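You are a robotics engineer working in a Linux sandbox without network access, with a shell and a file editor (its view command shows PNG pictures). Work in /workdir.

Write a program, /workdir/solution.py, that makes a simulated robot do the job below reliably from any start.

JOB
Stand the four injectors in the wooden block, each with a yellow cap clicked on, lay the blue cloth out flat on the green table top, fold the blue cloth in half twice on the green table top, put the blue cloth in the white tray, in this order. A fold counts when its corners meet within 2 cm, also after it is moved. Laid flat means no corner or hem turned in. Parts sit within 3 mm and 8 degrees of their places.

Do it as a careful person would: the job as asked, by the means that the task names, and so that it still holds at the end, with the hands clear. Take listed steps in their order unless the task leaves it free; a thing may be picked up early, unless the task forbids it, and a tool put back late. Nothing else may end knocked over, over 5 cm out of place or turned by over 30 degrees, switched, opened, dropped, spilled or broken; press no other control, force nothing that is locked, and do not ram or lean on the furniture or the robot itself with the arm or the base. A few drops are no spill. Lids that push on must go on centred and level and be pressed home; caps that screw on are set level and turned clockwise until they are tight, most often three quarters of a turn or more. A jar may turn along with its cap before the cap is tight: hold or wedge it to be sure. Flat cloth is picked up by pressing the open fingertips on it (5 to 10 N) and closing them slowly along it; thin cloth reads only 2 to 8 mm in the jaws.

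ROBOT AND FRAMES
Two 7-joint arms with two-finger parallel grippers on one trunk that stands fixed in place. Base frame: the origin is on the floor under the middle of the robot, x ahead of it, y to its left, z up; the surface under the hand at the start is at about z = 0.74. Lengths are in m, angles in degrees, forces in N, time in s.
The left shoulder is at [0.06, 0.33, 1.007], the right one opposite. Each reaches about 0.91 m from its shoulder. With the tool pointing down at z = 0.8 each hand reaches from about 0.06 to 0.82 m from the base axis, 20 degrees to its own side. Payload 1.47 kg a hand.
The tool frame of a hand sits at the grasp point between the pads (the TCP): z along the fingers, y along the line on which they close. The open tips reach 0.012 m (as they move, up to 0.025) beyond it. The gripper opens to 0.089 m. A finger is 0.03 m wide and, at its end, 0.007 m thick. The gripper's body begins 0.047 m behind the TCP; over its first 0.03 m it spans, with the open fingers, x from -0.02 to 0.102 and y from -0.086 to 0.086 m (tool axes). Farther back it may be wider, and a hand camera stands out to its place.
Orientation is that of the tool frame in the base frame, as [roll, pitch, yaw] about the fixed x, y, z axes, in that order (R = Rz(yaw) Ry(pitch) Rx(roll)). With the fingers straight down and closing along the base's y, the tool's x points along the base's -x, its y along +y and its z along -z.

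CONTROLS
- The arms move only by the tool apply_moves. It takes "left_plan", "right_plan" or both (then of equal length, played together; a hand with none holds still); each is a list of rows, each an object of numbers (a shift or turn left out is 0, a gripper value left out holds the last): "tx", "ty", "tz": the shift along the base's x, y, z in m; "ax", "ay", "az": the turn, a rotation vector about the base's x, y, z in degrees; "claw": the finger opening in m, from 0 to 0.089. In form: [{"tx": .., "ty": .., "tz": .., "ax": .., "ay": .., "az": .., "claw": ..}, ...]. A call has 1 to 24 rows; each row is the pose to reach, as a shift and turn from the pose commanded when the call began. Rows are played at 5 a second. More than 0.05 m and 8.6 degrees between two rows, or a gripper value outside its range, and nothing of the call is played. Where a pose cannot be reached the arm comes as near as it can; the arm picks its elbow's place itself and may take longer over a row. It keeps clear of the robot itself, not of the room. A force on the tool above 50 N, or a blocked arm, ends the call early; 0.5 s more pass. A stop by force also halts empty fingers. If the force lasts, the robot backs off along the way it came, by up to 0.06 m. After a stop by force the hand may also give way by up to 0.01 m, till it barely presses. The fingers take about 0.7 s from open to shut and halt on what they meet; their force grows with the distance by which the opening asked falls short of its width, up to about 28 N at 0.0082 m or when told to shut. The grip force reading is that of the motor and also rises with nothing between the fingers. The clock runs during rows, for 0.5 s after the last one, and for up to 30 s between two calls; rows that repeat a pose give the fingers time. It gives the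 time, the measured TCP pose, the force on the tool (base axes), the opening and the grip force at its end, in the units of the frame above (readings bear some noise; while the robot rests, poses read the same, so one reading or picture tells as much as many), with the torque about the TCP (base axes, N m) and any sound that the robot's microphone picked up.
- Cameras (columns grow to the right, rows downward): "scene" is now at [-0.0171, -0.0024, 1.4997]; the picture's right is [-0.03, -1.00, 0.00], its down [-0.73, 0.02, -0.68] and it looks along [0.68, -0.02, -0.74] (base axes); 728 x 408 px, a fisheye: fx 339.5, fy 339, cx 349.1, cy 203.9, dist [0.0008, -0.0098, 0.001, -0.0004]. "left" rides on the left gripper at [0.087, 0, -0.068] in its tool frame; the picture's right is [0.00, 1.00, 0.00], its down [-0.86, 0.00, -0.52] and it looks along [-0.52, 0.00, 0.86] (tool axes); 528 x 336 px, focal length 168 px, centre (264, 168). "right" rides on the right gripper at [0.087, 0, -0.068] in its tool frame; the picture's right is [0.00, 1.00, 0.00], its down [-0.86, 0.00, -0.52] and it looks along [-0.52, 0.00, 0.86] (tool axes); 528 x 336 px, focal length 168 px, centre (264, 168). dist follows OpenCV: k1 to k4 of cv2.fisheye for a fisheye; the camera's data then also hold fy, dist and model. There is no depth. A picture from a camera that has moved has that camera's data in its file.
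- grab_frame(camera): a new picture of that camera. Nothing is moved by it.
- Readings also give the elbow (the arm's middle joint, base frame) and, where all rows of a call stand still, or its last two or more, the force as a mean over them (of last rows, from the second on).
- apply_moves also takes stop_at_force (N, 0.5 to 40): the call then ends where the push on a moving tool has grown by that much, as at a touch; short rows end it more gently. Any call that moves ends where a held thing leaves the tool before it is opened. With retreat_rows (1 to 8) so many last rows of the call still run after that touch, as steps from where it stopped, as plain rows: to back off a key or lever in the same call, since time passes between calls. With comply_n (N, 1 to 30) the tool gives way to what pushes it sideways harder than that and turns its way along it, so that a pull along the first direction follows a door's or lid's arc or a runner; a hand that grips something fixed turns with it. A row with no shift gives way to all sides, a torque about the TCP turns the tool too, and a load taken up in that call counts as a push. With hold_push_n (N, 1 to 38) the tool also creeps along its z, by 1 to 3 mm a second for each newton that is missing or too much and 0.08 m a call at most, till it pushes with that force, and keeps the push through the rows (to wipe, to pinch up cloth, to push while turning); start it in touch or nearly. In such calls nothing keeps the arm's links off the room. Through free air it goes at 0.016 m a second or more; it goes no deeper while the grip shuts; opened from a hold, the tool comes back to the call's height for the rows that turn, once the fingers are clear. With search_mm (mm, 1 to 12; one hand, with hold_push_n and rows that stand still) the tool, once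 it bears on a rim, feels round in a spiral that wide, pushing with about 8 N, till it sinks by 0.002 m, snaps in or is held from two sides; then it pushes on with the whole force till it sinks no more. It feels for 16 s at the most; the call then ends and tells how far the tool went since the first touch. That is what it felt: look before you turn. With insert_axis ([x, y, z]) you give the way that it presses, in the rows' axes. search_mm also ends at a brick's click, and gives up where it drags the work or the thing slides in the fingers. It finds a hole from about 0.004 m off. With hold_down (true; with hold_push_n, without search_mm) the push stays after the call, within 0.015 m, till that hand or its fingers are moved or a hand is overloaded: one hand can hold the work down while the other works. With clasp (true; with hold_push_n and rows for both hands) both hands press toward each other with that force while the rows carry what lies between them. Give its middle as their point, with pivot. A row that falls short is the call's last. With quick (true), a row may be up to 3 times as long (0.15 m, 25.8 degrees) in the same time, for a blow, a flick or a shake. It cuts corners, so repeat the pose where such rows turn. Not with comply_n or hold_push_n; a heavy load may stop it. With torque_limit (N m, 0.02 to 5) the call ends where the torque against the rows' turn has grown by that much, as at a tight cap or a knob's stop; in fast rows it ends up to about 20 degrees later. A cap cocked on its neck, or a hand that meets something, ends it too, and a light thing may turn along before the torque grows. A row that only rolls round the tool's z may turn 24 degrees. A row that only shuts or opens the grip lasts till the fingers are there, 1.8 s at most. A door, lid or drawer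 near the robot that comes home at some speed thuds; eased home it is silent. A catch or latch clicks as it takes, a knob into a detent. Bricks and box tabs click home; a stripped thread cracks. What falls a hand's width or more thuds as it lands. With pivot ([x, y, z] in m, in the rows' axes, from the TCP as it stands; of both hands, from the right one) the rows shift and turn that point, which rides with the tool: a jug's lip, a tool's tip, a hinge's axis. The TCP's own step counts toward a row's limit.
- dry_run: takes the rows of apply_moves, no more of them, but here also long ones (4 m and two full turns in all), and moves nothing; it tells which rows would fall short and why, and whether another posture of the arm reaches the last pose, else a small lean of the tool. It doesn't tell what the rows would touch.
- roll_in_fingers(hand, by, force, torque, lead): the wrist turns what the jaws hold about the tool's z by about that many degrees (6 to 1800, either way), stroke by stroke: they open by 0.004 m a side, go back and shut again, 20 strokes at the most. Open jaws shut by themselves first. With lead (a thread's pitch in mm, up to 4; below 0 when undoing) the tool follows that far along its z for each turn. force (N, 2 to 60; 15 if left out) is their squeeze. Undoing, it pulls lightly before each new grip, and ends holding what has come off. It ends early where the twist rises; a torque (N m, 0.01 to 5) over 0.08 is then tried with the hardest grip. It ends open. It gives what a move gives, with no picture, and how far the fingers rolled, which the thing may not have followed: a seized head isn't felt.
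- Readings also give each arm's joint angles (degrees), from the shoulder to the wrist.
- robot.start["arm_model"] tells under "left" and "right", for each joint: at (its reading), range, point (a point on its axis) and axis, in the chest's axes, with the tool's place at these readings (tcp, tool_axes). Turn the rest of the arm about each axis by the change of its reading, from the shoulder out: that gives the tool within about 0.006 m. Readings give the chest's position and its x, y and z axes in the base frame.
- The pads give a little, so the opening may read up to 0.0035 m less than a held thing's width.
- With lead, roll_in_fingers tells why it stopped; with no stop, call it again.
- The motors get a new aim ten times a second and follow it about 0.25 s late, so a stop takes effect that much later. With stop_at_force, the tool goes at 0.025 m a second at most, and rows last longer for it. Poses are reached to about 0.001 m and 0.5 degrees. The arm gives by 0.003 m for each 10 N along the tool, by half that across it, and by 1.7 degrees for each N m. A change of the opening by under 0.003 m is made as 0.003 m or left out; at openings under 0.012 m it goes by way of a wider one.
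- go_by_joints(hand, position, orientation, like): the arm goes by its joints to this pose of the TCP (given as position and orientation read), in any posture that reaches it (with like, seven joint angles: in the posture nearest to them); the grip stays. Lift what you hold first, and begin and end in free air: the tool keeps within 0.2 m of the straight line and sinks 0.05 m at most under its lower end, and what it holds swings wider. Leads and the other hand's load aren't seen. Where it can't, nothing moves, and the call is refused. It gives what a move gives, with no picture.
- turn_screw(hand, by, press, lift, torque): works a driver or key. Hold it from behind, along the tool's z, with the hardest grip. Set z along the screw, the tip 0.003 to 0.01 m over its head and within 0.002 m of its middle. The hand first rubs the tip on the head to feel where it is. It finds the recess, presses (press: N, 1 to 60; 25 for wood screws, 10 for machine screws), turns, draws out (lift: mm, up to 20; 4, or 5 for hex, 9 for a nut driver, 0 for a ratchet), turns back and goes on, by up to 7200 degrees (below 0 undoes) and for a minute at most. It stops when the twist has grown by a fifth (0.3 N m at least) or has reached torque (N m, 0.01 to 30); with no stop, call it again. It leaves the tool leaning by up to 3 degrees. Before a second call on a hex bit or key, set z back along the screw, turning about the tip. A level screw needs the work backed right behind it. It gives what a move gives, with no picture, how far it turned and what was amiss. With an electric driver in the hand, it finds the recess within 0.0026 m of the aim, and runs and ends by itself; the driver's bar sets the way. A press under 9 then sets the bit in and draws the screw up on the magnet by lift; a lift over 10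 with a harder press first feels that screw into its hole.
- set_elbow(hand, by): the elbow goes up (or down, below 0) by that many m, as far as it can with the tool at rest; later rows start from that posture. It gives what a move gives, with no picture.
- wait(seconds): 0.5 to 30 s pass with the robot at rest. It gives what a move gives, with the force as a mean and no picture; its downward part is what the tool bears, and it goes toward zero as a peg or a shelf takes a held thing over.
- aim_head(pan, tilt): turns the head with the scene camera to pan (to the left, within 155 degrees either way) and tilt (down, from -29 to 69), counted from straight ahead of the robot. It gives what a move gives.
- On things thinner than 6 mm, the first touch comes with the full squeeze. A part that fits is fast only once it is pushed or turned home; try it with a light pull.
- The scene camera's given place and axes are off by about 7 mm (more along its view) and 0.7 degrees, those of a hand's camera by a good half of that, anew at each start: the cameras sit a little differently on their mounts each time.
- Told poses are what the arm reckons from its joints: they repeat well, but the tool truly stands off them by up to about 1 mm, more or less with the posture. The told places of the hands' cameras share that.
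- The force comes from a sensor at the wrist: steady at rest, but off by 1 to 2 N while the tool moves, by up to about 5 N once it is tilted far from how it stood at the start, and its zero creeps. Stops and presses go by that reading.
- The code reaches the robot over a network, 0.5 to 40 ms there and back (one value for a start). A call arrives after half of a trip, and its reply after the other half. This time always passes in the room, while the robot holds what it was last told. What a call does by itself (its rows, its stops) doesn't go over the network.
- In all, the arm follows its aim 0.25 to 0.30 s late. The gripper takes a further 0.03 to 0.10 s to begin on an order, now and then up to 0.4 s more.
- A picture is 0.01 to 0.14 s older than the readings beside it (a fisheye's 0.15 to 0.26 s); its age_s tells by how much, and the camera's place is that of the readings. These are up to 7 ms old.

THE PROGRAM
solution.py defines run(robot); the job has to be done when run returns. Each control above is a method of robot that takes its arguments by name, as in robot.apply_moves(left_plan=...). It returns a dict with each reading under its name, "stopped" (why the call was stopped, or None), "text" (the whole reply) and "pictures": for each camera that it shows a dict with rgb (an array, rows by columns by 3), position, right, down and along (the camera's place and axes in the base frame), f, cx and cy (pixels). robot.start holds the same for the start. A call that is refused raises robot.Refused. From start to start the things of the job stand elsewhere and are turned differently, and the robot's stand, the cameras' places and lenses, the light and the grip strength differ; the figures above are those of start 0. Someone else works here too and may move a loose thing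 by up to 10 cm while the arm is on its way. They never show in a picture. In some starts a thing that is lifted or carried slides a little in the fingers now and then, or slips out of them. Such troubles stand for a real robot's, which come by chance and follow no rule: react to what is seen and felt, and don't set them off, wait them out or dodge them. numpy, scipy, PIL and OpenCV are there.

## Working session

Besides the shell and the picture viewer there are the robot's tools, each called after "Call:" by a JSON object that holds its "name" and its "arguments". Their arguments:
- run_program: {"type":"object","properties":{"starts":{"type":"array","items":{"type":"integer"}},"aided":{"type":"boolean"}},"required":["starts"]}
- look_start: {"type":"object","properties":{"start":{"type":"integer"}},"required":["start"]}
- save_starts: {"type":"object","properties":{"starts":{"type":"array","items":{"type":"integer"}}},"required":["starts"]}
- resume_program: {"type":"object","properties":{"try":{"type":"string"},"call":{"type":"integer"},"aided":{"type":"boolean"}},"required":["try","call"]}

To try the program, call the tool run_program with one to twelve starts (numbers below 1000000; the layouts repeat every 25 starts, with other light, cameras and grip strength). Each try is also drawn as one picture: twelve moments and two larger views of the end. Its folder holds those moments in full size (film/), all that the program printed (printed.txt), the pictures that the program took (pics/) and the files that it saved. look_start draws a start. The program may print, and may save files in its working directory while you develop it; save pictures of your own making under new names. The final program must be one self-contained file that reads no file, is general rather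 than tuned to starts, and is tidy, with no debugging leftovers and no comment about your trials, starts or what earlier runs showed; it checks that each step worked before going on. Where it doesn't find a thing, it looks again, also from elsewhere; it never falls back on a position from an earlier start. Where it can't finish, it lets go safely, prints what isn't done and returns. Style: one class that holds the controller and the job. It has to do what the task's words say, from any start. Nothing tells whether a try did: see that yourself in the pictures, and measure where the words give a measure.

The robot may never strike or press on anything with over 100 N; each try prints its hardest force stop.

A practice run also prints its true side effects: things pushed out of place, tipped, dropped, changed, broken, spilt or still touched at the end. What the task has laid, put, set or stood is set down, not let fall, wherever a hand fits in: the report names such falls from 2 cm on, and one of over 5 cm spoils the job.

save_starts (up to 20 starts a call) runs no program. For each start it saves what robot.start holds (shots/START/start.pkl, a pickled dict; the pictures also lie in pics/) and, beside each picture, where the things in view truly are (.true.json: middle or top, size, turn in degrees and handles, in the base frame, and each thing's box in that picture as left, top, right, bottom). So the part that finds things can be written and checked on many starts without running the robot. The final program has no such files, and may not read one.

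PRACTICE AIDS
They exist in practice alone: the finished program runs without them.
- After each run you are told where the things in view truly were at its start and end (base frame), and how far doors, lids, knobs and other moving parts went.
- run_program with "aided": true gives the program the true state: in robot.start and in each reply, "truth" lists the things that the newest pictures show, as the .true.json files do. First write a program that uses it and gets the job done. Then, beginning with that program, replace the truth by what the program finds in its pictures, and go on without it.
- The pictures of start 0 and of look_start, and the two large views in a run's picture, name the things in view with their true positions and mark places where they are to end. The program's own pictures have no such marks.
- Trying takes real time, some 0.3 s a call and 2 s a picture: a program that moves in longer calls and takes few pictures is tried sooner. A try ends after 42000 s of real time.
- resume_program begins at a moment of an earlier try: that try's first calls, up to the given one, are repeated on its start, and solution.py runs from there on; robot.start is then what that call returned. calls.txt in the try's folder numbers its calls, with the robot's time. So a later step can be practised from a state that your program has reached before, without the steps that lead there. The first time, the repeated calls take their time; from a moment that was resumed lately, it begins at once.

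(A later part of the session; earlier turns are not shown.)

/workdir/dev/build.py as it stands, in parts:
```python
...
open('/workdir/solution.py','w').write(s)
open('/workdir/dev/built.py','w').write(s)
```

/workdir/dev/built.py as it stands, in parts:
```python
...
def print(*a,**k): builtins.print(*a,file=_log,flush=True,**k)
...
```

```bash
cd /workdir && cat dev/dbg.py dev/e21.py dev/e22.py dev/e23.py; cat cl.sh fo.sh f2.sh cm.sh pv.sh
```

```text
import time, pickle, builtins, os
np.set_printoptions(precision=4,suppress=True,linewidth=200,legacy='1.25')
_log=open('log.txt','w')
def print(*a,**k): builtins.print(*a,file=_log,flush=True,**k)
START=int(os.getcwd().split('start')[-1]) if 'start' in os.getcwd() else 0
DEBUG=1
class Dbg(Job):
    truth=None; n=0; limit=900; dumps=0
    def call(s,name,**k):
        s.n+=1
        if s.n>s.limit: raise RuntimeError('call limit')
        o=Job.call(s,name,**k)
        if o.get('truth'):
            s.truth=o['truth']
            for t in s.truth: s.seen[t['name'],tuple(t.get('centre',()))]=t
        if o.get('stopped') and not k.get('stop_at_force'): print('  #%d STOP'%s.n,name,o['stopped'])
        for line in o['text'].split('\n'):
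            if line.strip() and line!='taken' and not line.startswith(('stopped in','left_','right_','clock','chest','head pan','left joints','right joints','truth','stops so far','hardest press')): print('  #%d TEXT'%s.n,line[:300])
        return o
    def follow(s,paths,**k):
        ok=Job.follow(s,paths,**k)
        if not ok and not s.state.get('stopped') and max(np.linalg.norm(s.position(h)-(p[-1][0] if isinstance(p[-1],tuple) else p[-1])) for h,p in paths.items())>0.012:
            for h in paths: print('  #%d SHORT'%s.n,h,paths[h][-1][0],s.position(h),s.joints(h))
        return ok
    def true(s,n): return [t for t in (s.truth or s.robot.start.get('truth') or []) if t['name']==n]
    def survey(s):
        Job.survey(s); sc=s.scene; b=sc.boxes['board'].top
        T=[t for t in s.seen.values()] if s.truth else []
        I=lambda v:'(%s)'%','.join('%d'%round(x) for x in v)
        out=[]
        for t in sc.things:
            if t.seat[0]=='loose':
                e=''
                c=[x for x in T if t.kind in x['name'] and 'board' not in x['name']]
                if c:
                    x=min(c,key=lambda x:np.linalg.norm(t.place-x['centre'])); d=np.linalg.norm(t.place-x['centre'])
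                    if 0.03>d>0.0045: e+='!err%d'%(d*1000)
                    if abs(np.degrees(np.arccos(np.clip(t.axis[2],-1,1)))-x['tilt'])>12 and d<0.03: e+='!tilt%d'%x['tilt']
                out.append(t.kind[0]+I((t.place-b)*1000)+('^' if t.axis[2]>.9 else 'v' if t.axis[2]<-.9 else '%d'%bearing(t.axis))+e)
        print('#%d S%d blk%s%.0f'%(s.n,len(sc.views),I((sc.boxes['block'].top-b)[:2]*1000),sc.boxes['block'].yaw),''.join(t.kind[0]+t.seat[0][0]+str(t.seat[1]) for t in sc.things if t.seat[0]!='loose'),*out)
        if s.dumps<getattr(s,'maxdumps',0) or len(sc.things)!=8 and s.dumps<3:
            s.dumps+=1; pickle.dump(dict(pics=[v.picture for v in sc.views],mount=s.mounts['left'],gain=s.gains['left'],truth=T,boxes=sc.boxes,edges=sc.edges,area=sc.area,heaps=sc.heaps,things=sc.things),open('survey%d.pkl'%s.n,'wb'))
        s.seen={}; s.save()
    def save(s):
        sc=Record(**{k:v for k,v in vars(s.scene).items() if k!='views'})
        pickle.dump(dict({k:v for k,v in vars(s).items() if k not in ('robot','state','scene','seen','truth','n','limit','cloth')},scene=sc),open('st%d.pkl'%s.n,'wb'))
    def load(s,f): vars(s).update(pickle.load(open('/workdir/runs/'+f+'.pkl','rb')))
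    def take(s,p):
        A=lambda m:'(%d,%d,%d)'%tuple(Rotation.from_matrix(m@DOWN).as_euler('ZYX',degrees=True).round()); I=lambda v:'(%s)'%','.join('%d'%round(x*1000) for x in v); b=s.scene.boxes['board'].top
        print('  #%d TAKE'%s.n,p.thing.kind[0]+I(p.thing.place-b),'c%.1f'%p.cost,A(p.axes),'->',A(p.axes_there),I(p.goal.place-b),'E'*p.hold.endwise,I([p.hold.along,p.hold.local[0],p.hold.opening]))
        return Job.take(s,p)
    seen={}
    def pic(s,c): return s.call('grab_frame',camera=c)['pictures'][c]
    def see_cloth(s,*a,**k):
        c=Job.see_cloth(s,*a,**k); t=s.true('blue cloth'); I=lambda v:'(%s)'%','.join('%d'%round(x*1000) for x in v)
        print('#%d %.0fs CLOTH %.3f'%(s.n,s.state['clock'],c.share),*([t[0]['lies_open'],t[0]['top_z']]+[I(k-s.spot) for k in t[0]['own_corners']] if t else []))
        g=level_grid(s.spot,(0.25,0.3),0.002); im=from_above(c.views[-1],g)[0].clip(0,255).astype(np.uint8).copy(); P=lambda p:tuple(int(x) for x in ((np.array(p)-g[0,0])[1::-1]/0.002).round())
        for k,a in sharp_tips(c): cv2.circle(im,P(k),2,(255,255,0) if a<120 else (0,0,0),1)
        for k in (t[0]['own_corners'] if t else []): cv2.circle(im,P(k),1,(255,0,0),-1)
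        cv2.imwrite('c%04d.png'%s.n,im[::-1,::-1,::-1]); s.outline=c.outline; s.save()
        return c
    def cl(s,tag='',cam='scene'):
        s.pic(cam)
        for c in s.true('blue cloth'):
            print('#%d %.0f %s'%(s.n,s.state['clock'],tag),*['(%s)'%','.join('%d'%round(x*1000) for x in k-s.spot) for k in c['own_corners']],'w',s.width('left'),s.width('right'))
            return np.array(c['own_corners'])
def spread(k): return max(np.linalg.norm(a-b) for a in k for b in k)
def variant(i): return dict(under=0.01,lean=(11,18)[i%2],force=12)
def run(robot):
    j=Dbg(robot); j.limit=1100; t0=time.time(); j.v=variant(START)
    try:
        j.set_up(); j.scene.heaps=[]; j.park('left'); j.choose_spot()
        j.scene.things=[make_thing('injector',h+UP*0.005,UP,(n,i)) for n in ('block','rack') for i,h in enumerate(holes_of(j.scene.boxes[n]))]
        for cycle in (0,1):
            c=j.spread_cloth(cycle>0)
            j.first_fold(c); j.set_down()
            for k,op in enumerate((0.05,0.05,0.053,0.047,0.05)):
                c=j.see_cloth(); print('mis1',misfold(c,(CLOTH/2,CLOTH))); j.v['abort']=cycle and k==0
                e=j.second_fold(c,op); j.set_down()
                if e is not None: break
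                j.pull_straight()
            c=j.see_cloth(); o=(c.outline-e.middle)@spin([0,0,np.radians(e.turn)]); print('mis2 %.3f'%misfold(c,(CLOTH/2,CLOTH/2)),*(np.r_[o.min(0)[:2],o.max(0)[:2]]*1000).round().astype(int))
        j.park('right')
        j.put_in_tray(c,e.turn); t=j.scene.boxes['tray']; c=j.see_cloth('left',t.top,(0,),0.25,False); o=(c.outline-t.top)@t.turn; print('tray',*(np.r_[o.min(0)[:2],o.max(0)[:2]]*1000).round().astype(int))
        print('DONE',j.n,j.state['clock'],time.time()-t0)
    except Exception:
        import traceback; print(traceback.format_exc())
FROM={7:'033_start7/st211',110:'038_start110/st188',104:'038_start104/st229',106:'038_start106/st235',111:'038_start111/st222',101:'038_start101/st168'}
def run(robot):
    j=Dbg(robot); t0=time.time(); j.load(FROM[START]); j.scene.views=[]; j.v=dict(under=0.01,lean=18,force=12,aside=0,lower=0.017); j.taken=np.array([[5,5,0.]])
    try:
        e=j.second_fold(j.see_cloth(),0.083); j.set_down()
        c=j.see_cloth(); o=(c.outline-e.middle)@spin([0,0,np.radians(e.turn)]); print('mis2 %.3f'%misfold(c,(CLOTH/2,CLOTH/2)),*(np.r_[o.min(0)[:2],o.max(0)[:2]]*1000).round().astype(int))
        j.watch('right',c.middle+[-0.16,0,0.13],c.middle+lattice((-.08,.08),(-.08,.08),[0]),attitude(150,0))
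    except Exception:
        import traceback; print(traceback.format_exc())
FROM={113:'038_start113/st185',107:'038_start107/st189',83:'037_start83/st187'}
def run(robot):
    j=Dbg(robot); t0=time.time(); j.load(FROM[START]); j.scene.views=[]
    def see():
        j.set_down(); c=j.see_cloth(); print('  flat %.4f'%unflatness(c)); return c
    try:
        j.turn_cloth(see(),1); j.wipe_hem(see()); j.pull_out(see(),45); see()
    except Exception:
        import traceback; print(traceback.format_exc())
#!/bin/bash
# condensed cloth log
python3 - "$@" <<'PY'
import sys,re,glob
for d in sorted(glob.glob('/workdir/runs/'+sys.argv[1]+'*')):
    print('==',d.split('/')[-1]); lo,hi=(int(x) for x in (sys.argv[2:4] or (0,99999))); n=0; taut=[]
    for l in open(d+'/log.txt'):
        l=re.sub(r'array|np.float64','',l.rstrip()); l=re.sub(r' +',' ',l).replace('[ ','[').replace(' ]',']')
        l=re.sub(r'(\.\d{4})\d+',r'\1',l).replace('; the commanded pose is now the measured one','').replace('apply_moves stopped in ','').replace('the held thing left the tool','LOST')
        if l.startswith(('cal',' File',' ^',' ~')) or l.endswith('can: row 1') or l.startswith(' elbow') or '^^' in l or 'stops so far' in l: continue
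        m=re.search(r'#(\d+)',l); n=int(m[1]) if m else n
        if l.startswith(' taut'): w=l.split(); taut.append('%d:%.1f'%(float(w[1])*1000,float(w[2]))); continue
        if taut and lo<=n<=hi: print(' taut',*(taut if len(taut)<5 else [taut[0],'..']+taut[-3:]))
        taut=[]
        if ' pinch ' in l: l=re.sub(r"[{}'():]|, 0\.\d+\]",'',l).replace('left','L').replace('right','R')
        if lo<=n<=hi: print(l[:170])
PY
#!/bin/bash
# one-line-per-stage summary of cloth runs
python3 - "$@" <<'PY'
import sys,re,glob,numpy as np
for d in sorted(glob.glob('/workdir/runs/'+sys.argv[1]+'*')):
    L=[re.sub(r'array|np.float64','',l.rstrip()) for l in open(d+'/log.txt')]; out=d.split('start')[-1]+':'; stage=0; on=0
    for i,l in enumerate(L):
        K=np.array([[int(x) for x in k] for k in re.findall(r'\((-?\d+),(-?\d+),(-?\d+)\)',l)]); nx=L[i+1] if i+1<len(L) else ''
        if 'CLOTH' in l: on=1
        if not on: continue
        rel=lambda:' '.join('%d,%d'%tuple(k[:2]-K[0,:2]) for k in K[1:])
        if 'CLOTH' in l:
            w=l.split()
            if nx.startswith('  flat'): out+=' %.0f'%(float(w[3])*100)+('/%.0f'%(float(nx.split()[1])*1000) if float(nx.split()[1])<0.046 else '')
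            elif nx.startswith('mis1'): out+='\n   F1 %s m%.0f'%(w[0],float(nx.split()[1])*1000)+(' %s %s'%((K[3]-K[0])[:2],(K[2]-K[1])[:2]) if len(K) else '')
            else: out+=' | %s %s %s'%(w[0],w[3],re.sub(r'(\.\d{3})\d+',r'\1',nx)[:44])+(' SP%.0f'%max(np.linalg.norm(a-b) for a in K for b in K) if len(K) else '')
        elif ' pinch ' in l: out+=' '+l.split()[0]+','.join(h[0]+str(round(float(x)*1e4)) for h,x in re.findall(r"'(left|right)': \(.*?, -?\d+, ([\d.]+)\)",l))
        elif ' drag ' in l: out+='.'
        elif l.startswith('  fold2'): out+=' '+' '.join(l.split()[1:4])
        elif l.startswith('  retake'): w=l.split(); out+='\n   R s%s t%s w%s'%(w[1],w[2],w[5])
        elif 'STOP' in l: out+=' LOST' if 'left the tool' in l else ' STOP['+l[-70:]+']'
        elif l.endswith('can: row 1') or 'TEXT elbow' in l: pass
        elif 'TEXT' in l: out+=' !'+('reach' if 'stretched' in l else 'meet' if 'other arm' in l else l.split('(')[-1][:50])
        elif 'Error' in l or 'Trouble' in l or 'ot done' in l: out+=' '+l[:90]
    print(re.sub(r' +',' ',out).replace('[ ','['))
PY
#!/bin/bash
# fold-2 corners in layer order (bottom first), relative to their mean
python3 - "$@" <<'PY'
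import sys,re,glob,numpy as np
for d in sorted(glob.glob('/workdir/runs/'+sys.argv[1]+'*')):
    L=[l.rstrip() for l in open(d+'/log.txt')]; order=None; turn=0;n=0
    for i,l in enumerate(L):
        K=np.array([[int(x) for x in k] for k in re.findall(r'\((-?\d+),(-?\d+),(-?\d+)\)',l)]); nx=L[i+1] if i+1<len(L) else ''
        if l.startswith('  fold2'): w=l.split(); turn=np.radians(float(w[3])); n+=1; out=d.split('start')[-1]+' try%d '%n+' '.join(w[1:4])
        if ' pinch ' in l and n: out+=' '+','.join(h[0]+str(round(float(x)*1e4)) for h,x in re.findall(r"'(left|right)': \(.*?, -?\d+, ([\d.]+)\)",l))
        if len(K)!=4: continue
        if nx.startswith('  flat'): order=[np.argmax(K[:,:2]@v) for v in ((-1,1),(1,1),(1,-1),(-1,-1))]; n=0
        elif 'hang2' in l or nx.startswith('mis2'):
            K=K[order]; R=(K-K.mean(0))[:,:2]@[[np.cos(turn),-np.sin(turn)],[np.sin(turn),np.cos(turn)]]; out+=' | '+l.split()[0]+' '+' '.join('%d,%d'%tuple(r[:2]) for r in R)+' z'+','.join(map(str,K[:,2]))+' S%.0f'%max(np.linalg.norm(a-b) for a in K for b in K)
            if nx.startswith('mis2'): print(out)
PY
#!/bin/bash
# montage of cloth pictures: cm.sh RUN scale starts...
python3 - "$@" <<'PY'
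import sys,glob,cv2,numpy as np
run,sc=sys.argv[1],float(sys.argv[2]); rows=[]
for s in sys.argv[3:]:
    s,_,r=s.partition(':'); lo,hi=(int(x) for x in (r.split('-') if r else (0,9999)))
    ims=[]
    for f in sorted(glob.glob('/workdir/runs/%s_start%s/c0*.png'%(run,s))):
        n=int(f[-8:-4])
        if lo<=n<=hi:
            i=cv2.resize(cv2.imread(f)[10:235,15:-15],None,fx=sc,fy=sc,interpolation=cv2.INTER_AREA); cv2.putText(i,'%s:%d'%(s,n),(2,10),0,0.35,(0,255,255),1); ims.append(i)
    rows+=ims
cols=int(1500/rows[0].shape[1])
while len(rows)%cols: rows.append(rows[0]*0)
cv2.imwrite('/workdir/pics/m.png',np.vstack([np.hstack(rows[i:i+cols]) for i in range(0,len(rows),cols)]))
PY
#!/bin/bash
# pv.sh RUN scale idx... : hand pictures (index among the program's pictures), cropped
python3 - "$@" <<'PY'
exec(open('/workdir/dev/off.py').read())
d=glob.glob('/workdir/runs/'+sys.argv[1]+'*')[0]
fs=sorted(glob.glob(d+'/pics/*.png'),key=lambda f:int(f.split('/')[-1].split('_')[0])); fs=[f for f in fs if int(f.split('/')[-1].split('_')[0])>int(fs[0].split('/')[-1].split('_')[0])]
ims=[]
for k in sys.argv[3:]:
    f=fs[int(k)]; i=cv2.imread(f)[...,::-1]; i=i[60:300,104:424] if i.shape[0]==336 else i[130:370,230:550]
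    ims.append(np.clip(i*(130/np.percentile(i,70)),0,255))
sc=float(sys.argv[2]); tile(ims,min(len(ims),int(1500/320/sc)),sc)
PY
```

```bash
cd /workdir && ./cl.sh 039 | cut -c1-160; ./f2.sh 038 | cut -c1-200; ./f2.sh 037 | cut -c1-200
```

```text
== 039_start101
#6 337s CLOTH 0.537 0.51 0.752 (-100,157,1) (-101,-156,1) (-101,-159,5) (-102,154,4)
 fold2 right 11 -12 0.05 0.03 0.95
 #13 pinch R [0.033, -0.004, -1, 0.0044, L [-0.077, -0.001, 179, 0.0055
#15 378 tent (-99,116,1) (-94,-119,1) (-94,-118,7) (-100,113,4) w 0.0053 0.0044
#17 382 hang2 (-76,-171,4) (-65,-178,6) (-68,-192,8) (-75,-166,10) w 0.0053 0.0044
#30 414s CLOTH 0.273 0.26 0.756 (-56,-73,2) (-48,-79,2) (-46,-78,10) (-55,-61,1)
mis2 0.010 -83 -129 85 36
100 try1 left 11 0 l32,r52 | #241 11,8 -1,2 1,-5 -11,-4 z6,4,3,26 S33 | #254 7,4 3,-5 4,-10 -14,12 z1,4,7,2 S30
100 try4 left 11 0 l36,r52 | #1078 -57,173 -57,173 57,-173 57,-173 z1,1,40,40 S368 | #1092 -57,173 -57,173 57,-173 57,-173 z1,1,40,40 S368
101 try4 right 18 -12 r33,l55 | #328 -2,9 -4,1 8,2 0,-12 z10,6,3,22 S26 | #340 -6,7 -1,-3 7,-9 0,5 z1,3,2,9 S22
101 try2 right 18 -12 r48,l59 | #563 1,16 0,0 3,-1 -4,-15 z8,8,5,23 S36 | #575 -2,2 2,-3 0,-5 0,6 z1,2,4,6 S12
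102 try2 right 18 -12 r25,l53 | #290 8,8 -2,0 0,-6 -7,-2 z11,7,5,18 S21 | #304 7,9 -3,-2 0,-7 -3,0 z1,3,3,5 S19
104 try1 right 11 -12 r53,l46 | #240 7,7 1,-2 5,-5 -14,0 z8,2,2,26 S32 | #254 1,6 5,-5 4,-10 -12,9 z1,3,5,1 S26
105 try2 right 18 -24 r35,l49 | #259 7,19 2,4 1,-13 -11,-10 z12,8,8,29 S40 | #272 0,9 6,-8 2,-9 -8,8 z2,3,8,1 S22
106 try3 right 18 -12 r36,l47 | #342 0,17 0,17 -3,-13 4,-20 z17,8,8,15 S39 | #354 -4,13 1,-2 0,-8 3,-2 z2,1,3,6 S23
106 try2 right 18 -12 r36,l44 | #784 -2,24 -12,5 4,-22 11,-7 z33,5,9,5 S53 | #796 0,38 -5,-11 -4,-11 10,-15 z1,3,15,5 S55
107 try2 right 18 -12 r31,l65 | #441 -3,16 -25,22 1,-26 27,-12 z27,3,10,1 S63 | #456 -6,36 -17,-7 -3,-6 28,-21 z1,1,25,1 S68
110 try1 right 18 -12 r35,l67 | #199 1,12 0,9 3,-6 -4,-15 z7,3,2,15 S30 | #212 -1,6 1,-2 1,-6 -1,3 z1,3,5,12 S14
110 try2 right 18 -12 r40,l56 | #424 1,13 0,5 0,-9 -1,-8 z9,8,6,18 S24 | #437 -2,8 3,-2 0,-5 -1,0 z1,1,2,5 S15
114 try1 right 11 -24 r37,l44 | #264 5,6 1,0 6,-3 -13,-2 z5,1,7,26 S30 | #276 1,5 3,-6 5,-8 -9,8 z1,1,2,1 S23
114 try3 right 11 -24 r37,l37 | #951 25,11 5,8 -5,-1 -25,-18 z1,6,5,50 S77 | #963 23,-3 7,-8 -4,-12 -26,24 z1,1,5,6 S57
83 try2 right 11 -12 r61,l58 | #279 6,19 22,3 -15,0 -13,-22 z14,2,23,29 S52 | #293 -8,5 31,-9 -12,0 -11,4 z1,1,4,12 S47
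83 try2 right 11 -12 r64,l67 | #842 -16,7 4,5 6,-1 5,-11 z17,15,4,7 S30 | #856 -18,11 6,6 5,-9 5,-9 z3,1,5,9 S32
75 try1 left 11 0.05 l36,r120 r40 | #229 -3,7 11,4 2,-8 -10,-3 z46,23,30,51 S36 | #242 -1,17 11,-15 1,-12 -11,9 z2,1,3,1 S36
76 try1 right 18 0.05 r19,l55 r48 | #164 6,11 4,4 -5,-6 -6,-10 z8,4,3,10 S26 | #177 3,11 6,-1 -2,-6 -6,-3 z1,1,3,8 S19
78 try1 right 18 0.05 r40,l100 l68 | #252 11,27 6,2 -3,-8 -14,-21 z46,43,45,74 S62 | #264 4,9 9,-11 -1,-8 -12,11 z1,1,7,13 S34
79 try1 left 11 -0.07 l31,r44 | #238 -20,11 -17,3 44,-18 -5,2 z27,19,1,38 S77 | #251 -18,14 -14,3 41,-27 -7,8 z1,3,2,6 S73
80 try1 right 18 0.05 r40,l40 | #214 -1,12 1,-4 4,-6 -5,-1 z13,8,4,17 S22 | #227 -2,9 1,-4 6,-8 -4,3 z1,4,5,2 S20
81 try1 right 18 0.05 r36,l52 | #229 0,6 -1,0 4,-2 -3,-4 z7,4,5,9 S12 | #241 -3,8 0,-1 4,-3 0,-4 z1,2,3,4 S15
84 try1 right 18 0.05 r36,l65 | #332 0,6 -1,4 5,0 -4,-10 z7,1,3,9 S18 | #344 -2,10 0,-1 3,-5 0,-2 z1,1,5,6 S18
86 try1 right 11 -0.03 r61,l34 | #261 -6,7 8,7 3,0 -6,-14 z19,5,7,32 S38 | #274 -11,36 10,-13 3,-17 -1,-5 z1,1,2,4 S56
87 try1 left 18 -0.03 l32,r72 | #206 4,31 -13,8 18,-23 -9,-16 z29,26,5,31 S61 | #218 0,13 -8,6 14,-18 -5,0 z1,6,1,5 S35
88 try1 right 11 -0.03 r40,l61 | #229 0,12 3,10 2,-11 -6,-11 z8,3,5,23 S31 | #241 -4,7 4,-2 1,-6 -1,1 z1,1,2,4 S15
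89 try1 right 18 0.05 r19,l23 r65,l57 | #363 14,7 0,7 1,-9 -15,-6 z23,20,25,47 S41 | #376 5,4 2,-4 3,-8 -11,7 z2,5,14,1 S25
```

```bash
cd /workdir && cat dev/12_handling.py dev/13_injectors.py
```

```text
    # ------------------------------------------------------------------ handling

    def plan(self, thing, goals, scene=None):
        """The best way for the left hand to take a thing and bring it to one of the goals, or None."""
        room, local, ways = obstacles(scene or self.scene, thing), hold_attitudes(), holds(thing.kind)
        ends = [thing] + goals
        axes = np.array([frame_of(end.axis) @ local for end in ends])
        costs = np.array([attitude_costs(turned, self.azimuth("left", end.place)) + end.cost for end, turned in zip(ends, axes)])
        for place, turned in self.failed:
            if np.linalg.norm(place - thing.place) < 0.01:
                costs[0] += 1.5 * np.exp(-((axes[0] - turned) ** 2).sum(axis=(-1, -2)) / 0.3)
        pairs = costs[0][None, :, None] + costs[1:, None]

        @lru_cache(maxsize=None)
        def judge(index, turn, lean):
            turned = axes[index, turn, lean]
            cost = hold_costs(room, ends[index], turned, ways, self.least_room)
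            if not np.isfinite(cost).any():
                return cost
            effort = strain(self.posture("left", *hold_pose(ends[index], turned, ways[0])))
            return cost + (effort ** 2 if effort < 1.15 else np.inf)

        best, extras = None, np.array([hold.cost for hold in ways])
        for flat in np.argsort(pairs, axis=None)[:np.isfinite(pairs).sum()]:
            goal, turn, turn_there, lean = map(int, np.unravel_index(flat, pairs.shape))
            if (best and pairs.flat[flat] > best.cost - 0.25) or judge.cache_info().misses > 3000:
                break
            if np.isfinite(judge(0, turn, lean)).any():
                total = pairs.flat[flat] + extras + judge(0, turn, lean) + judge(goal + 1, turn_there, lean)
                if total.min() < (best.cost if best else np.inf):
                    hold = ways[np.argmin(total)]
                    best = Record(cost=total.min(), thing=thing, hold=hold, goal=goals[goal], axes=axes[0, turn, lean],
                                  axes_there=axes[goal + 1, turn_there, lean])
        return best

    def failures(self, thing):
        """How often a hold on a thing has failed where it is now."""
        return sum(np.linalg.norm(place - thing.place) < 0.01 for place, _ in self.failed)

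    def creep(self, goal, force, step=0.005):
        """Move the left hand to a place until it meets something; tell how far short it stopped."""
        self.move("left", goal, step=step, stop_at_force=force)
        return float(np.linalg.norm(self.position("left") - goal))

    def back_off(self, opening):
        """Open the left hand's fingers and draw them out along themselves."""
        self.grip("left", opening)
        self.shift("left", -0.04 * self.axes("left")[:, 2], step=0.015)

    def holding(self, plan):
        return abs(self.width("left") - plan.hold.width) < (0.006 if plan.thing.kind == "cap" else 0.0035)

    def take(self, plan):
        """Take the planned hold and lift the thing free; tell whether it is in the hand."""
        thing, hold = plan.thing, plan.hold
        place, axes = hold_pose(thing, plan.axes, hold)
        self.failed.append((thing.place, axes))
        if not self.travel("left", (place - 0.04 * axes[:, 2], axes), hold.opening):
            return False
        if thing.seat[0] == "loose":
            view = self.view("left")
            prepare(view, self.scene)
            for other in self.scene.things:
                if other is not thing:
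                    claim([view], other)
            found = fit_outline([view], thing, on_its_level, 3)
            if DEBUG and (found.misfit > 0.35 or apart(found.place, thing.place) > 0.005): print('  hover', found.place - thing.place, 'mis %.2f' % found.misfit, found.sound)
            off = found.place - thing.place
            gone = found.seen and found.misfit > 0.5 or np.linalg.norm(off - 0.65 * (off @ thing.axis) * thing.axis) > 0.007
            if gone and self.failures(thing) < 2:
                return False
        if self.creep(place, 6) > 0.003:
            if DEBUG: print('  blocked', self.position("left") - place)
            self.back_off(hold.opening)
            return False
        self.grip("left", 0.0)
        skin = skin_of(thing)
        plan.skin = (skin - place) @ axes
        if self.holding(plan):
            room, body = obstacles(self.scene, thing), placed(gripper_points(hold.width), [(place, axes)])[0]
            rack = self.scene.boxes["rack"]
            away = rack.turn[:, 0] * np.sign((thing.place - rack.top) @ rack.turn[:, 0])

            def snugness(way):
                offsets = [way * 0.01, way * 0.02] + [way * 0.02 + UP * rise for rise in (0.01, 0.02, 0.03, 0.04)]
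                return -min(clearance(room, np.array([np.vstack([body, skin]) + offset for offset in offsets])).min(), 0.002)

            upright = thing.kind == "injector" and thing.axis[2] > 0.95
            slides = (away, thing.axis * np.sign(thing.axis @ away + 1e-9)) if thing.kind == "injector" else (away,)
            ways = [UP] if upright else [UP, -axes[:, 2], *(unit(way + part * UP) for way in slides for part in (0.3, 0.08))]
            out = place + 0.02 * min(ways, key=snugness)
            if self.follow({"left": [out, out + UP * (0.035 if upright else 0.005)]}, step=0.005, stop_at_force=15) and self.holding(plan):
                self.failed.pop()
                return True
            if self.holding(plan):
                self.creep(place, 6)
        if DEBUG: print('  no hold', self.width("left"), self.state["stopped"])
        self.back_off(hold.opening)
        return False

    def bring(self, plan, above):
        """Carry the held thing to a little above its goal."""
        place, axes = hold_pose(plan.goal, plan.axes_there, plan.hold)
        self.travel("left", (place + UP * above, axes), held=plan)
        return self.holding(plan) and np.linalg.norm(self.position("left") - place - UP * above) < 0.005

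    def set_down(self, plan):
        """Put the held thing on the table at its goal."""
        if self.bring(plan, 0.02) or self.holding(plan):
            self.creep(hold_pose(plan.goal, plan.axes_there, plan.hold)[0], 4, 0.004)
        self.back_off(min(plan.hold.opening + 0.004, OPEN))

    def free_spot(self, thing):
        """A roomy place on the bare table within easy reach of the left hand."""
        scene, board = self.scene, self.scene.boxes["board"]
        spots = at(board.top, scene.table + 0.01) + lattice(np.arange(-0.09, 0.2, 0.015), np.arange(-0.405, -0.15, 0.015), [0])
        size = 0.045 if thing.kind == "injector" else 0.01
        room = np.min([box_distance(box, spots) for box in (*scene.boxes.values(), *scene.heaps)], axis=0) - 0.03
        for other in scene.things:
            if other is not thing:
                room = np.minimum(room, thing_distance(other, spots))
        brink = np.maximum(0.16 - inside_by(scene.edges, spots), 0)
        stained = evidence(scene.views, "injector", spots[:, None] + lattice((-0.025, 0, 0.025), (-0.025, 0, 0.025), [-0.01]))[0].mean(axis=1)
        reach = np.linalg.norm((spots - self.chest - self.models["left"].point[0])[:, :2], axis=1)
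        score = np.minimum(room - size, 0.04) - 0.25 * brink - 0.03 * stained - 0.6 * np.maximum(np.abs(reach - 0.52) - 0.12, 0)
        return spots[np.argmax(score - 0.02 * np.linalg.norm(spots - thing.place, axis=1))]

    def resting_goals(self, thing, rise):
        """Ways for a thing to be set on a free spot with its axis rising by this angle; best it lies across the arm."""
        spot, goals = self.free_spot(thing), []
        drops = (0.0003,) if thing.kind == "injector" else (0.0003, 0.003)
        for turn, drop in product(range(0, 360, 30) if abs(rise) < 90 else [0], drops):
            axis = heading(self.azimuth("left", spot) + turn) * np.cos(np.radians(rise)) + UP * np.sin(np.radians(rise))
            goals.append(make_thing(thing.kind, at(spot, self.scene.table + depth_below(thing.kind, axis[2]) + drop), axis))
            goals[-1].cost = 100 * drop + (0.6 * abs(abs(wrap(turn)) - 90) / 90 if abs(rise) < 45 else 0)
        return goals

    def slide(self, name, by):
        """Take the block, or the wall of the laundry basket, between the fingers and slide it."""
        box, options = self.scene.boxes[name], []
        room = obstacles(self.scene, box)
        if name == "block":
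            spots, yaws, opening, shut = box.top + np.outer((0, 0.023, -0.023, 0.046, -0.046, 0.07, -0.07), box.turn[:, 1]), (-90, 90), 0.066, 0.0
        else:
            wall = box.top - box.turn[:, 1] * (box.half[1] - 0.003)
            spots, yaws, opening, shut = wall + np.outer((0, 0.02, -0.02, 0.04, -0.04, 0.06, -0.06), box.turn[:, 0]), (0,), 0.018, 0.013
        for spot, yaw, roll in product(spots, yaws, (0, 10, -10)):
            axes = attitude(box.yaw + yaw, 0, roll)
            pose = (spot - UP * 0.011 - axes[:, 2] * tip_reach(opening), axes)
            free = clearance(room, placed(gripper_points(opening), [(pose[0] + UP * rise, axes) for rise in (0, 0.02, 0.04)])).min()
            effort = max(strain(self.posture("left", pose[0] + part * by, axes)) for part in (0, 1))
            options.append((effort ** 2 + 10 * apart(spot, spots[0]) + abs(roll) / 20 - 300 * min(free, 0.004), free, pose))
        _, free, (place, axes) = min(options, key=lambda option: option[0])
        if DEBUG: print('  slide', name, by, free, place)
        if free < 0 or not self.travel("left", (place + UP * 0.05, axes), opening):
            return False
        reached = self.creep(place, 8) < 0.004
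        if reached:
            self.grip("left", shut)
            start = self.position("left")
            self.creep(start + by, 22)
            done = (self.position("left") - start) * [1, 1, 0]
            self.scene.boxes[name] = make_box(box.top + done, box.yaw, 2 * box.half)
            self.slid[name] = self.slid.get(name, 0) + done
        self.grip("left", opening)
        self.shift("left", UP * 0.05, step=0.015)
        return reached

    # ------------------------------------------------------------------ injectors and caps

    def in_the_open(self, thing):
        return min(box_distance(box, thing.place) for box in self.scene.boxes.values()) > 0.055

    def examine(self, thing):
        """Look at a loose thing from above and from a side; a cap on its side is looked at from both ends."""
        if thing.examined:
            return True
        if thing.kind == "injector":
            along = unit(thing.axis * [1, 1, 0]) if thing.axis[2] < 0.8 else unit((self.scene.boxes["block"].top - thing.place) * [-1, -1, 0])
            return self.look_closer(thing, [UP * 0.14 + along * 0.07, UP * 0.14 - along * 0.07])
        views = [self.watch("left", thing.place + UP * 0.11, thing.place + lattice((-0.02, 0.02), (-0.02, 0.02), [0]))]
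        if not self.refit(thing, views):
            return False
        for end in (1, -1):
            if abs(thing.axis[2]) < 0.5 and thing.sure < 0.25:
                ends = unit(thing.axis * np.sign(thing.axis @ (thing.place - self.chest))) * end
                views.append(self.watch("left", thing.place + UP * 0.11 + ends * 0.09, thing.place + lattice((-0.02, 0.02), (-0.02, 0.02), [0])))
                self.refit(thing, views)
        return True

    def lay_out(self, thing, scene=None):
        """A plan to set a loose thing on the bare table as it lies."""
        rise = 0 if thing.kind == "injector" or abs(thing.axis[2]) < 0.5 else 90 * np.sign(thing.axis[2])
        return self.plan(thing, self.resting_goals(thing, rise), scene)

    def turn_up(self, cap):
        """A plan to set a cap down so far turned that it tips from its top onto its side, or from there onto its rim."""
        if cap.kind == "cap" and cap.axis[2] < 0.5 and (cap.sure > 0.15 or self.in_the_open(cap)):
            return self.plan(cap, self.resting_goals(cap, 70 if cap.axis[2] > -0.5 else -20))
        return None

    def can_wait(self, thing):
        """Whether a thing can still be taken where it lies when the block is full and all is back in its place."""
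        scene = self.scene
        boxes = {name: make_box(box.top - self.slid.get(name, 0), box.yaw, 2 * box.half) for name, box in scene.boxes.items()}
        things = [other for other in scene.things if other.seat[0] == "loose"]
        things += [make_thing("injector", hole + UP * 0.005, UP) for hole in holes_of(boxes["block"])]
        self.least_room = ROOMY
        return self.in_the_open(thing) or self.lay_out(thing, Record(**{**vars(scene), "boxes": boxes, "things": things})) is not None

    def next_hole(self):
        """The injector to be, in the first free hole: filled in a row, the holes leave the hand one free side."""
        taken = [thing.seat[1] for thing in self.things("injector", "block")]
        return [make_thing("injector", hole + UP * 0.002, UP, ("block", index))
                for index, hole in enumerate(holes_of(self.scene.boxes["block"])) if index not in taken][:1]

    def move_out(self, thing):
        """Lay a thing out if it can be taken; tell whether anything was tried."""
        if self.examine(thing):
            plan = self.turn_up(thing) or self.lay_out(thing)
            if plan is None:
                return False
            if self.take(plan):
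                self.set_down(plan)
        return True

    def give_up_hold(self, plan):
        """Lay what the hand holds on the bare table again."""
        if not self.holding(plan):
            self.back_off(OPEN)
            return
        self.shift("left", UP * 0.05, step=0.015)
        local, room = frame_of(plan.goal.axis).T @ plan.axes_there, obstacles(self.scene, plan.thing)
        options = []
        for goal, turn in product(self.resting_goals(plan.thing, 90 if plan.thing.kind == "cap" else 0), range(0, 360, 15)):
            axes = frame_of(goal.axis) @ spin(UP * np.radians(turn)) @ local
            options.append((attitude_costs(axes, self.azimuth("left", goal.place)) + goal.cost, goal, axes))
        for cost, goal, axes in sorted(options, key=lambda option: option[0]):
            pose = hold_pose(goal, axes, plan.hold)
            if clearance(room, placed(gripper_points(plan.hold.opening), [pose]))[0] > -0.001 and strain(self.posture("left", *pose)) < 1.15:
                plan.goal, plan.axes_there = goal, axes
                break
        self.set_down(plan)

    def insert(self, thing):
        """Stand an injector in a free hole of the block; tell whether anything was tried."""
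        if thing.seat[0] == "loose" and not self.examine(thing):
            return True
        plan = self.plan(thing, self.next_hole())
        if plan is None or abs(plan.hold.along) > 0.027:
            return False
        if not self.take(plan):
            return True
        if self.bring(plan, 0.057) and self.sink(hold_pose(plan.goal, plan.axes_there, plan.hold)[0]):
            self.back_off(plan.hold.opening)
        else:
            self.give_up_hold(plan)
        return True

    def sink(self, seat):
        """Lower the held injector into its hole; circling the nozzle in the hole brings the loose block into line."""
        for force in (3, 5, 8, 12):
            self.creep(seat - UP * 0.012, force, 0.004)
            left = self.position("left")[2] - seat[2]
            if DEBUG: print('  sink', left, self.force("left"), self.width("left"))
            if left < 0.012:
                if left > 0.003:
                    self.creep(seat - UP * 0.004, 10, 0.003)
                return left > -0.009
            if left > 0.038 or self.width("left") < 0.015:
                return False
            centre = seat + UP * (max(left, 0.024) + 0.004)
            self.follow({"left": [centre] + [centre + heading(turn * 24) * (0.0072 - 0.0012 * turn / 42) for turn in range(42)] + [centre]})
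        return False

    def put_on(self, cap):
        """Put a standing cap on an injector that has none; tell whether anything was tried."""
        capped = [thing.seat for thing in self.things("cap", "block")]
        goals = [make_thing("cap", injector.place + UP * 0.042, UP, injector.seat)
                 for injector in self.things("injector", "block") if injector.seat not in capped]
        if not goals:
            return False
        if not self.examine(cap):
            return True
        plan = self.plan(cap, goals[:1]) if cap.axis[2] > 0.5 else None
        if plan is None:
            return self.move_out(cap)
        if not self.take(plan):
            return True
        seat, self.heard = hold_pose(plan.goal, plan.axes_there, plan.hold)[0], ""
        if self.bring(plan, 0.02):
            self.move("left", seat + UP * 0.015)
            self.creep(seat - UP * 0.006, 3, 0.002)
            if DEBUG: print('  cap touch', self.position("left") - seat)
            if self.position("left")[2] > seat[2] + 0.004:
                self.call("apply_moves", left_plan=[{}] * 3, hold_push_n=10, search_mm=4)
                if DEBUG: print('  cap search', self.position("left") - seat, self.force("left"))
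            if -0.0045 < self.position("left")[2] - seat[2] < 0.004 and self.holding(plan):
                top = plan.goal.place + (self.position("left") - seat) * [1, 1, 0] + UP * 0.007
                self.back_off(plan.hold.opening)
                self.press(top, plan.goal.seat)
                return True
        self.give_up_hold(plan)
        return True

    def press(self, top, seat):
        """Press a cap home with the shut fingertips, and listen for its click."""
        axes = attitude(self.scene.boxes["block"].yaw - 90)
        self.travel("left", (top + UP * (TIP + 0.012), axes), 0.0)
        self.creep(top + UP * (TIP - 0.006), 3, 0.002)
        rest = self.position("left")
        for force in (20, 38, 38):
            if "snap" not in self.heard and rest[2] > top[2] + TIP - 0.005:
                self.call("apply_moves", left_plan=[{}] * 9, hold_push_n=force)
        if DEBUG: print('  press', rest - top - UP * TIP, self.heard)
        if "snap" in self.heard:
            self.clicked.add(seat)
        self.shift("left", UP * 0.06, step=0.02)

    def make_room(self, thing):
        """Move a cap, the block or the laundry basket away from a thing that cannot be taken."""
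        boxes, caps = self.scene.boxes, [cap for cap in self.things("cap", "loose") if cap is not thing]
        board, block, basket = boxes["board"], boxes["block"], boxes["basket"]
        if any(self.move_out(cap) for cap in caps if thing_distance(thing, cap.place) < 0.045):
            return True
        away = -np.sign((thing.place - block.top) @ block.turn[:, 0]) * block.turn[:, 0]
        spare = 0.067 - (block.top - board.top) @ away
        if "basket" not in self.slid and box_distance(basket, thing.place) < (0.03 if spare > 0.015 else 0.07):
            if self.slide("basket", basket.turn[:, 1] * 0.04):
                return True
        if spare < 0.015 or box_distance(block, thing.place) > 0.09:
            return False
        sweep = make_box(block.top + away * spare / 2, block.yaw, 2 * block.half + [spare, 0, 0.012])
        if any(self.move_out(cap) for cap in caps if box_distance(sweep, cap.place) < 0.012):
            return True
        room = obstacles(self.scene, block, board, *self.things("injector", "block"), *self.things("cap", "block"))
        front = block.place + away * block.half[0] + lattice([0], np.linspace(-1, 1, 25) * block.half[1], (-0.018, -0.01, 0.02)) @ block.turn.T
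        way = 0.0
        while way < spare - 0.004 and clearance(room, front + away * (way + 0.005)) > 0.003:
            way += 0.005
        if way > 0.012 and self.slide("block", away * way):
            return True
        return "basket" not in self.slid and box_distance(basket, thing.place) < 0.07 and self.slide("basket", basket.turn[:, 1] * 0.04)

    def slide_back(self):
        """Put the block and the laundry basket back where they stood; tell whether one was moved."""
        moved = [name for name, by in list(self.slid.items()) if self.slide(name, -by)]
        for name in moved:
            del self.slid[name]
        return bool(moved)

    def next_step(self):
        """Do the next thing that brings the injectors and caps nearer their places; tell whether there was one."""
        caps, injectors = (sorted(self.things(kind, "loose"), key=self.failures) for kind in ("cap", "injector"))
        standing = [thing for thing in injectors if thing.axis[2] > 0.9]
        lying = [thing for thing in injectors if thing.axis[2] <= 0.9]
        urgent = [thing for thing in lying + caps if not self.can_wait(thing)]
        if len(urgent) == 1 and urgent[0].kind == "injector" and self.insert(urgent[0]):
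            return True
        for self.least_room in (ROOMY, TIGHT):
            if any(map(self.move_out, urgent)) or any(map(self.insert, standing + self.things("injector", "rack"))):
                return True
            if any(map(self.make_room, urgent + standing)) or any(map(self.move_out, standing)):
                return True
        if not urgent + standing and len(self.scene.things) == 8 and self.slide_back():
            return True
        for self.least_room in (ROOMY, TIGHT):
            if any(map(self.insert, lying)) or any(map(self.move_out, lying)) or any(map(self.make_room, lying)):
                return True
        for cap in self.things("cap", "block"):
            if cap.seat not in self.clicked:
                self.heard = ""
                self.press(cap.place + UP * 0.007, cap.seat)
                return True
        for self.least_room in (ROOMY, TIGHT):
            if len(self.things("injector", "block")) == 4 and (any(map(self.put_on, caps)) or any(map(self.make_room, caps))):
                return True
        return False

    def injectors_done(self):
        return (len(self.things("injector", "block")) == 4 and not self.slid
                and sum(cap.seat in self.clicked for cap in self.things("cap", "block")) == 4)

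    def stand_injectors(self):
        idle = 0
        for _ in range(50):
            self.survey()
            if self.injectors_done():
                return
            idle = 0 if self.next_step() else idle + 1
            if idle == 3:
                break
        raise Trouble("not all four injectors stand in the block with their caps clicked on")
```

```bash
cd /workdir && python3 - <<'PY'
import re,glob,numpy as np,collections
src=open('dev/built.py').read().split('class Dbg')[0]
print([n for n,c in collections.Counter(re.findall(r'^(?:    )?def (\w+)',src,re.M)).items() if c>1])
for d in sorted(glob.glob('runs/03[789]_*')):
    L=[re.sub(r'array|np.float64','',l.rstrip()) for l in open(d+'/log.txt')]; pre=None; f=0
    for i,l in enumerate(L):
        K=np.array([[int(x) for x in k] for k in re.findall(r'\((-?\d+),(-?\d+),(-?\d+)\)',l)]); nx=L[i+1] if i+1<len(L) else ''
        if 'CLOTH' in l and len(K)==4 and (nx.startswith('mis1') or nx.startswith('  fold2')): pre=K
        if l.startswith('  fold2'): turn=np.radians(float(l.split()[3])) if abs(float(l.split()[3]))>1 else 0; f=1
        if ' pinch ' in l and f:
            P=np.array([[float(x) for x in m.split(',')] for m in re.findall(r'\(\[(.*?)\]\)',l)])*1000
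            if len(P)==2: PP=P[np.argsort(P[:,0])]
            f=0
        if nx.startswith('mis2') and len(K)==4 and pre is not None:
            lf=pre[:,1]>pre[:,1].mean()
            if lf.sum()!=2: continue
            a,b=pre[lf].mean(0),pre[~lf].mean(0); ac=(a-b)[:2]/np.linalg.norm((a-b)[:2]); v=(PP[1]-PP[0])[:2]
            R=(K[~lf].mean(0)-K[lf].mean(0))[:2]@[[np.cos(turn),-np.sin(turn)],[np.sin(turn),np.cos(turn)]]
            print(d[-12:],'far-near y %.1f'%(v@ac),'pred x %.1f'%(-2*155*(v@ac)/np.linalg.norm(v)),'near off %.1f'%((PP[0]-(a+b)/2)[:2]@ac),'top-bottom',R.round())
PY
```

```text
['set_down']
/037_start75 far-near y -5.0 pred x 14.1 near off 4.8 top-bottom [-10.  -2.]
/037_start76 far-near y -4.3 pred x 12.4 near off 2.2 top-bottom [-10. -10.]
/037_start78 far-near y 2.0 pred x -5.6 near off -0.2 top-bottom [-14.   2.]
/037_start79 far-near y -1.1 pred x 3.2 near off 1.7 top-bottom [ 34. -18.]
/037_start80 far-near y -0.8 pred x 2.4 near off 1.5 top-bottom [ 2. -5.]
/037_start81 far-near y -0.5 pred x 1.4 near off -0.4 top-bottom [ 4. -8.]
/037_start84 far-near y -1.8 pred x 5.1 near off 1.3 top-bottom [ 3. -8.]
/037_start86 far-near y -4.5 pred x 12.8 near off 0.4 top-bottom [  2. -23.]
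/037_start87 far-near y -2.3 pred x 6.6 near off 0.6 top-bottom [  8. -20.]
/037_start88 far-near y -3.2 pred x 8.9 near off -0.0 top-bottom [ 0. -5.]
/037_start89 far-near y -4.3 pred x 12.4 near off 2.2 top-bottom [-8. -0.]
038_start100 far-near y -1.3 pred x 3.7 near off -1.1 top-bottom [-10.   2.]
038_start100 far-near y -25.2 pred x 72.2 near off -114.6 top-bottom [  54. -228.]
038_start101 far-near y -3.5 pred x 10.3 near off -2.6 top-bottom [ 8. -4.]
038_start101 far-near y 3.5 pred x -10.8 near off -4.4 top-bottom [0. 1.]
038_start102 far-near y -4.0 pred x 11.3 near off -0.5 top-bottom [-4. -7.]
038_start104 far-near y 1.0 pred x -2.9 near off -2.0 top-bottom [-8. -1.]
038_start105 far-near y 3.1 pred x -9.0 near off -3.9 top-bottom [-6. -2.]
038_start106 far-near y 1.8 pred x -5.3 near off -1.6 top-bottom [  3. -11.]
038_start106 far-near y -2.6 pred x 7.5 near off 2.5 top-bottom [  6. -27.]
038_start107 far-near y -7.5 pred x 21.3 near off 5.4 top-bottom [ 24. -29.]
038_start110 far-near y -3.2 pred x 8.9 near off -0.3 top-bottom [ 1. -3.]
038_start110 far-near y 2.1 pred x -6.2 near off -3.4 top-bottom [-1. -6.]
038_start114 far-near y -2.7 pred x 7.7 near off -6.4 top-bottom [-4.  0.]
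038_start114 far-near y 2.3 pred x -7.4 near off -5.3 top-bottom [-31.  12.]
/038_start83 far-near y 10.7 pred x -30.1 near off -7.3 top-bottom [-23.   4.]
/038_start83 far-near y 0.1 pred x -0.2 near off 3.6 top-bottom [ 11. -18.]
039_start101 far-near y -3.0 pred x 8.5 near off 0.0 top-bottom [11. -9.]
```

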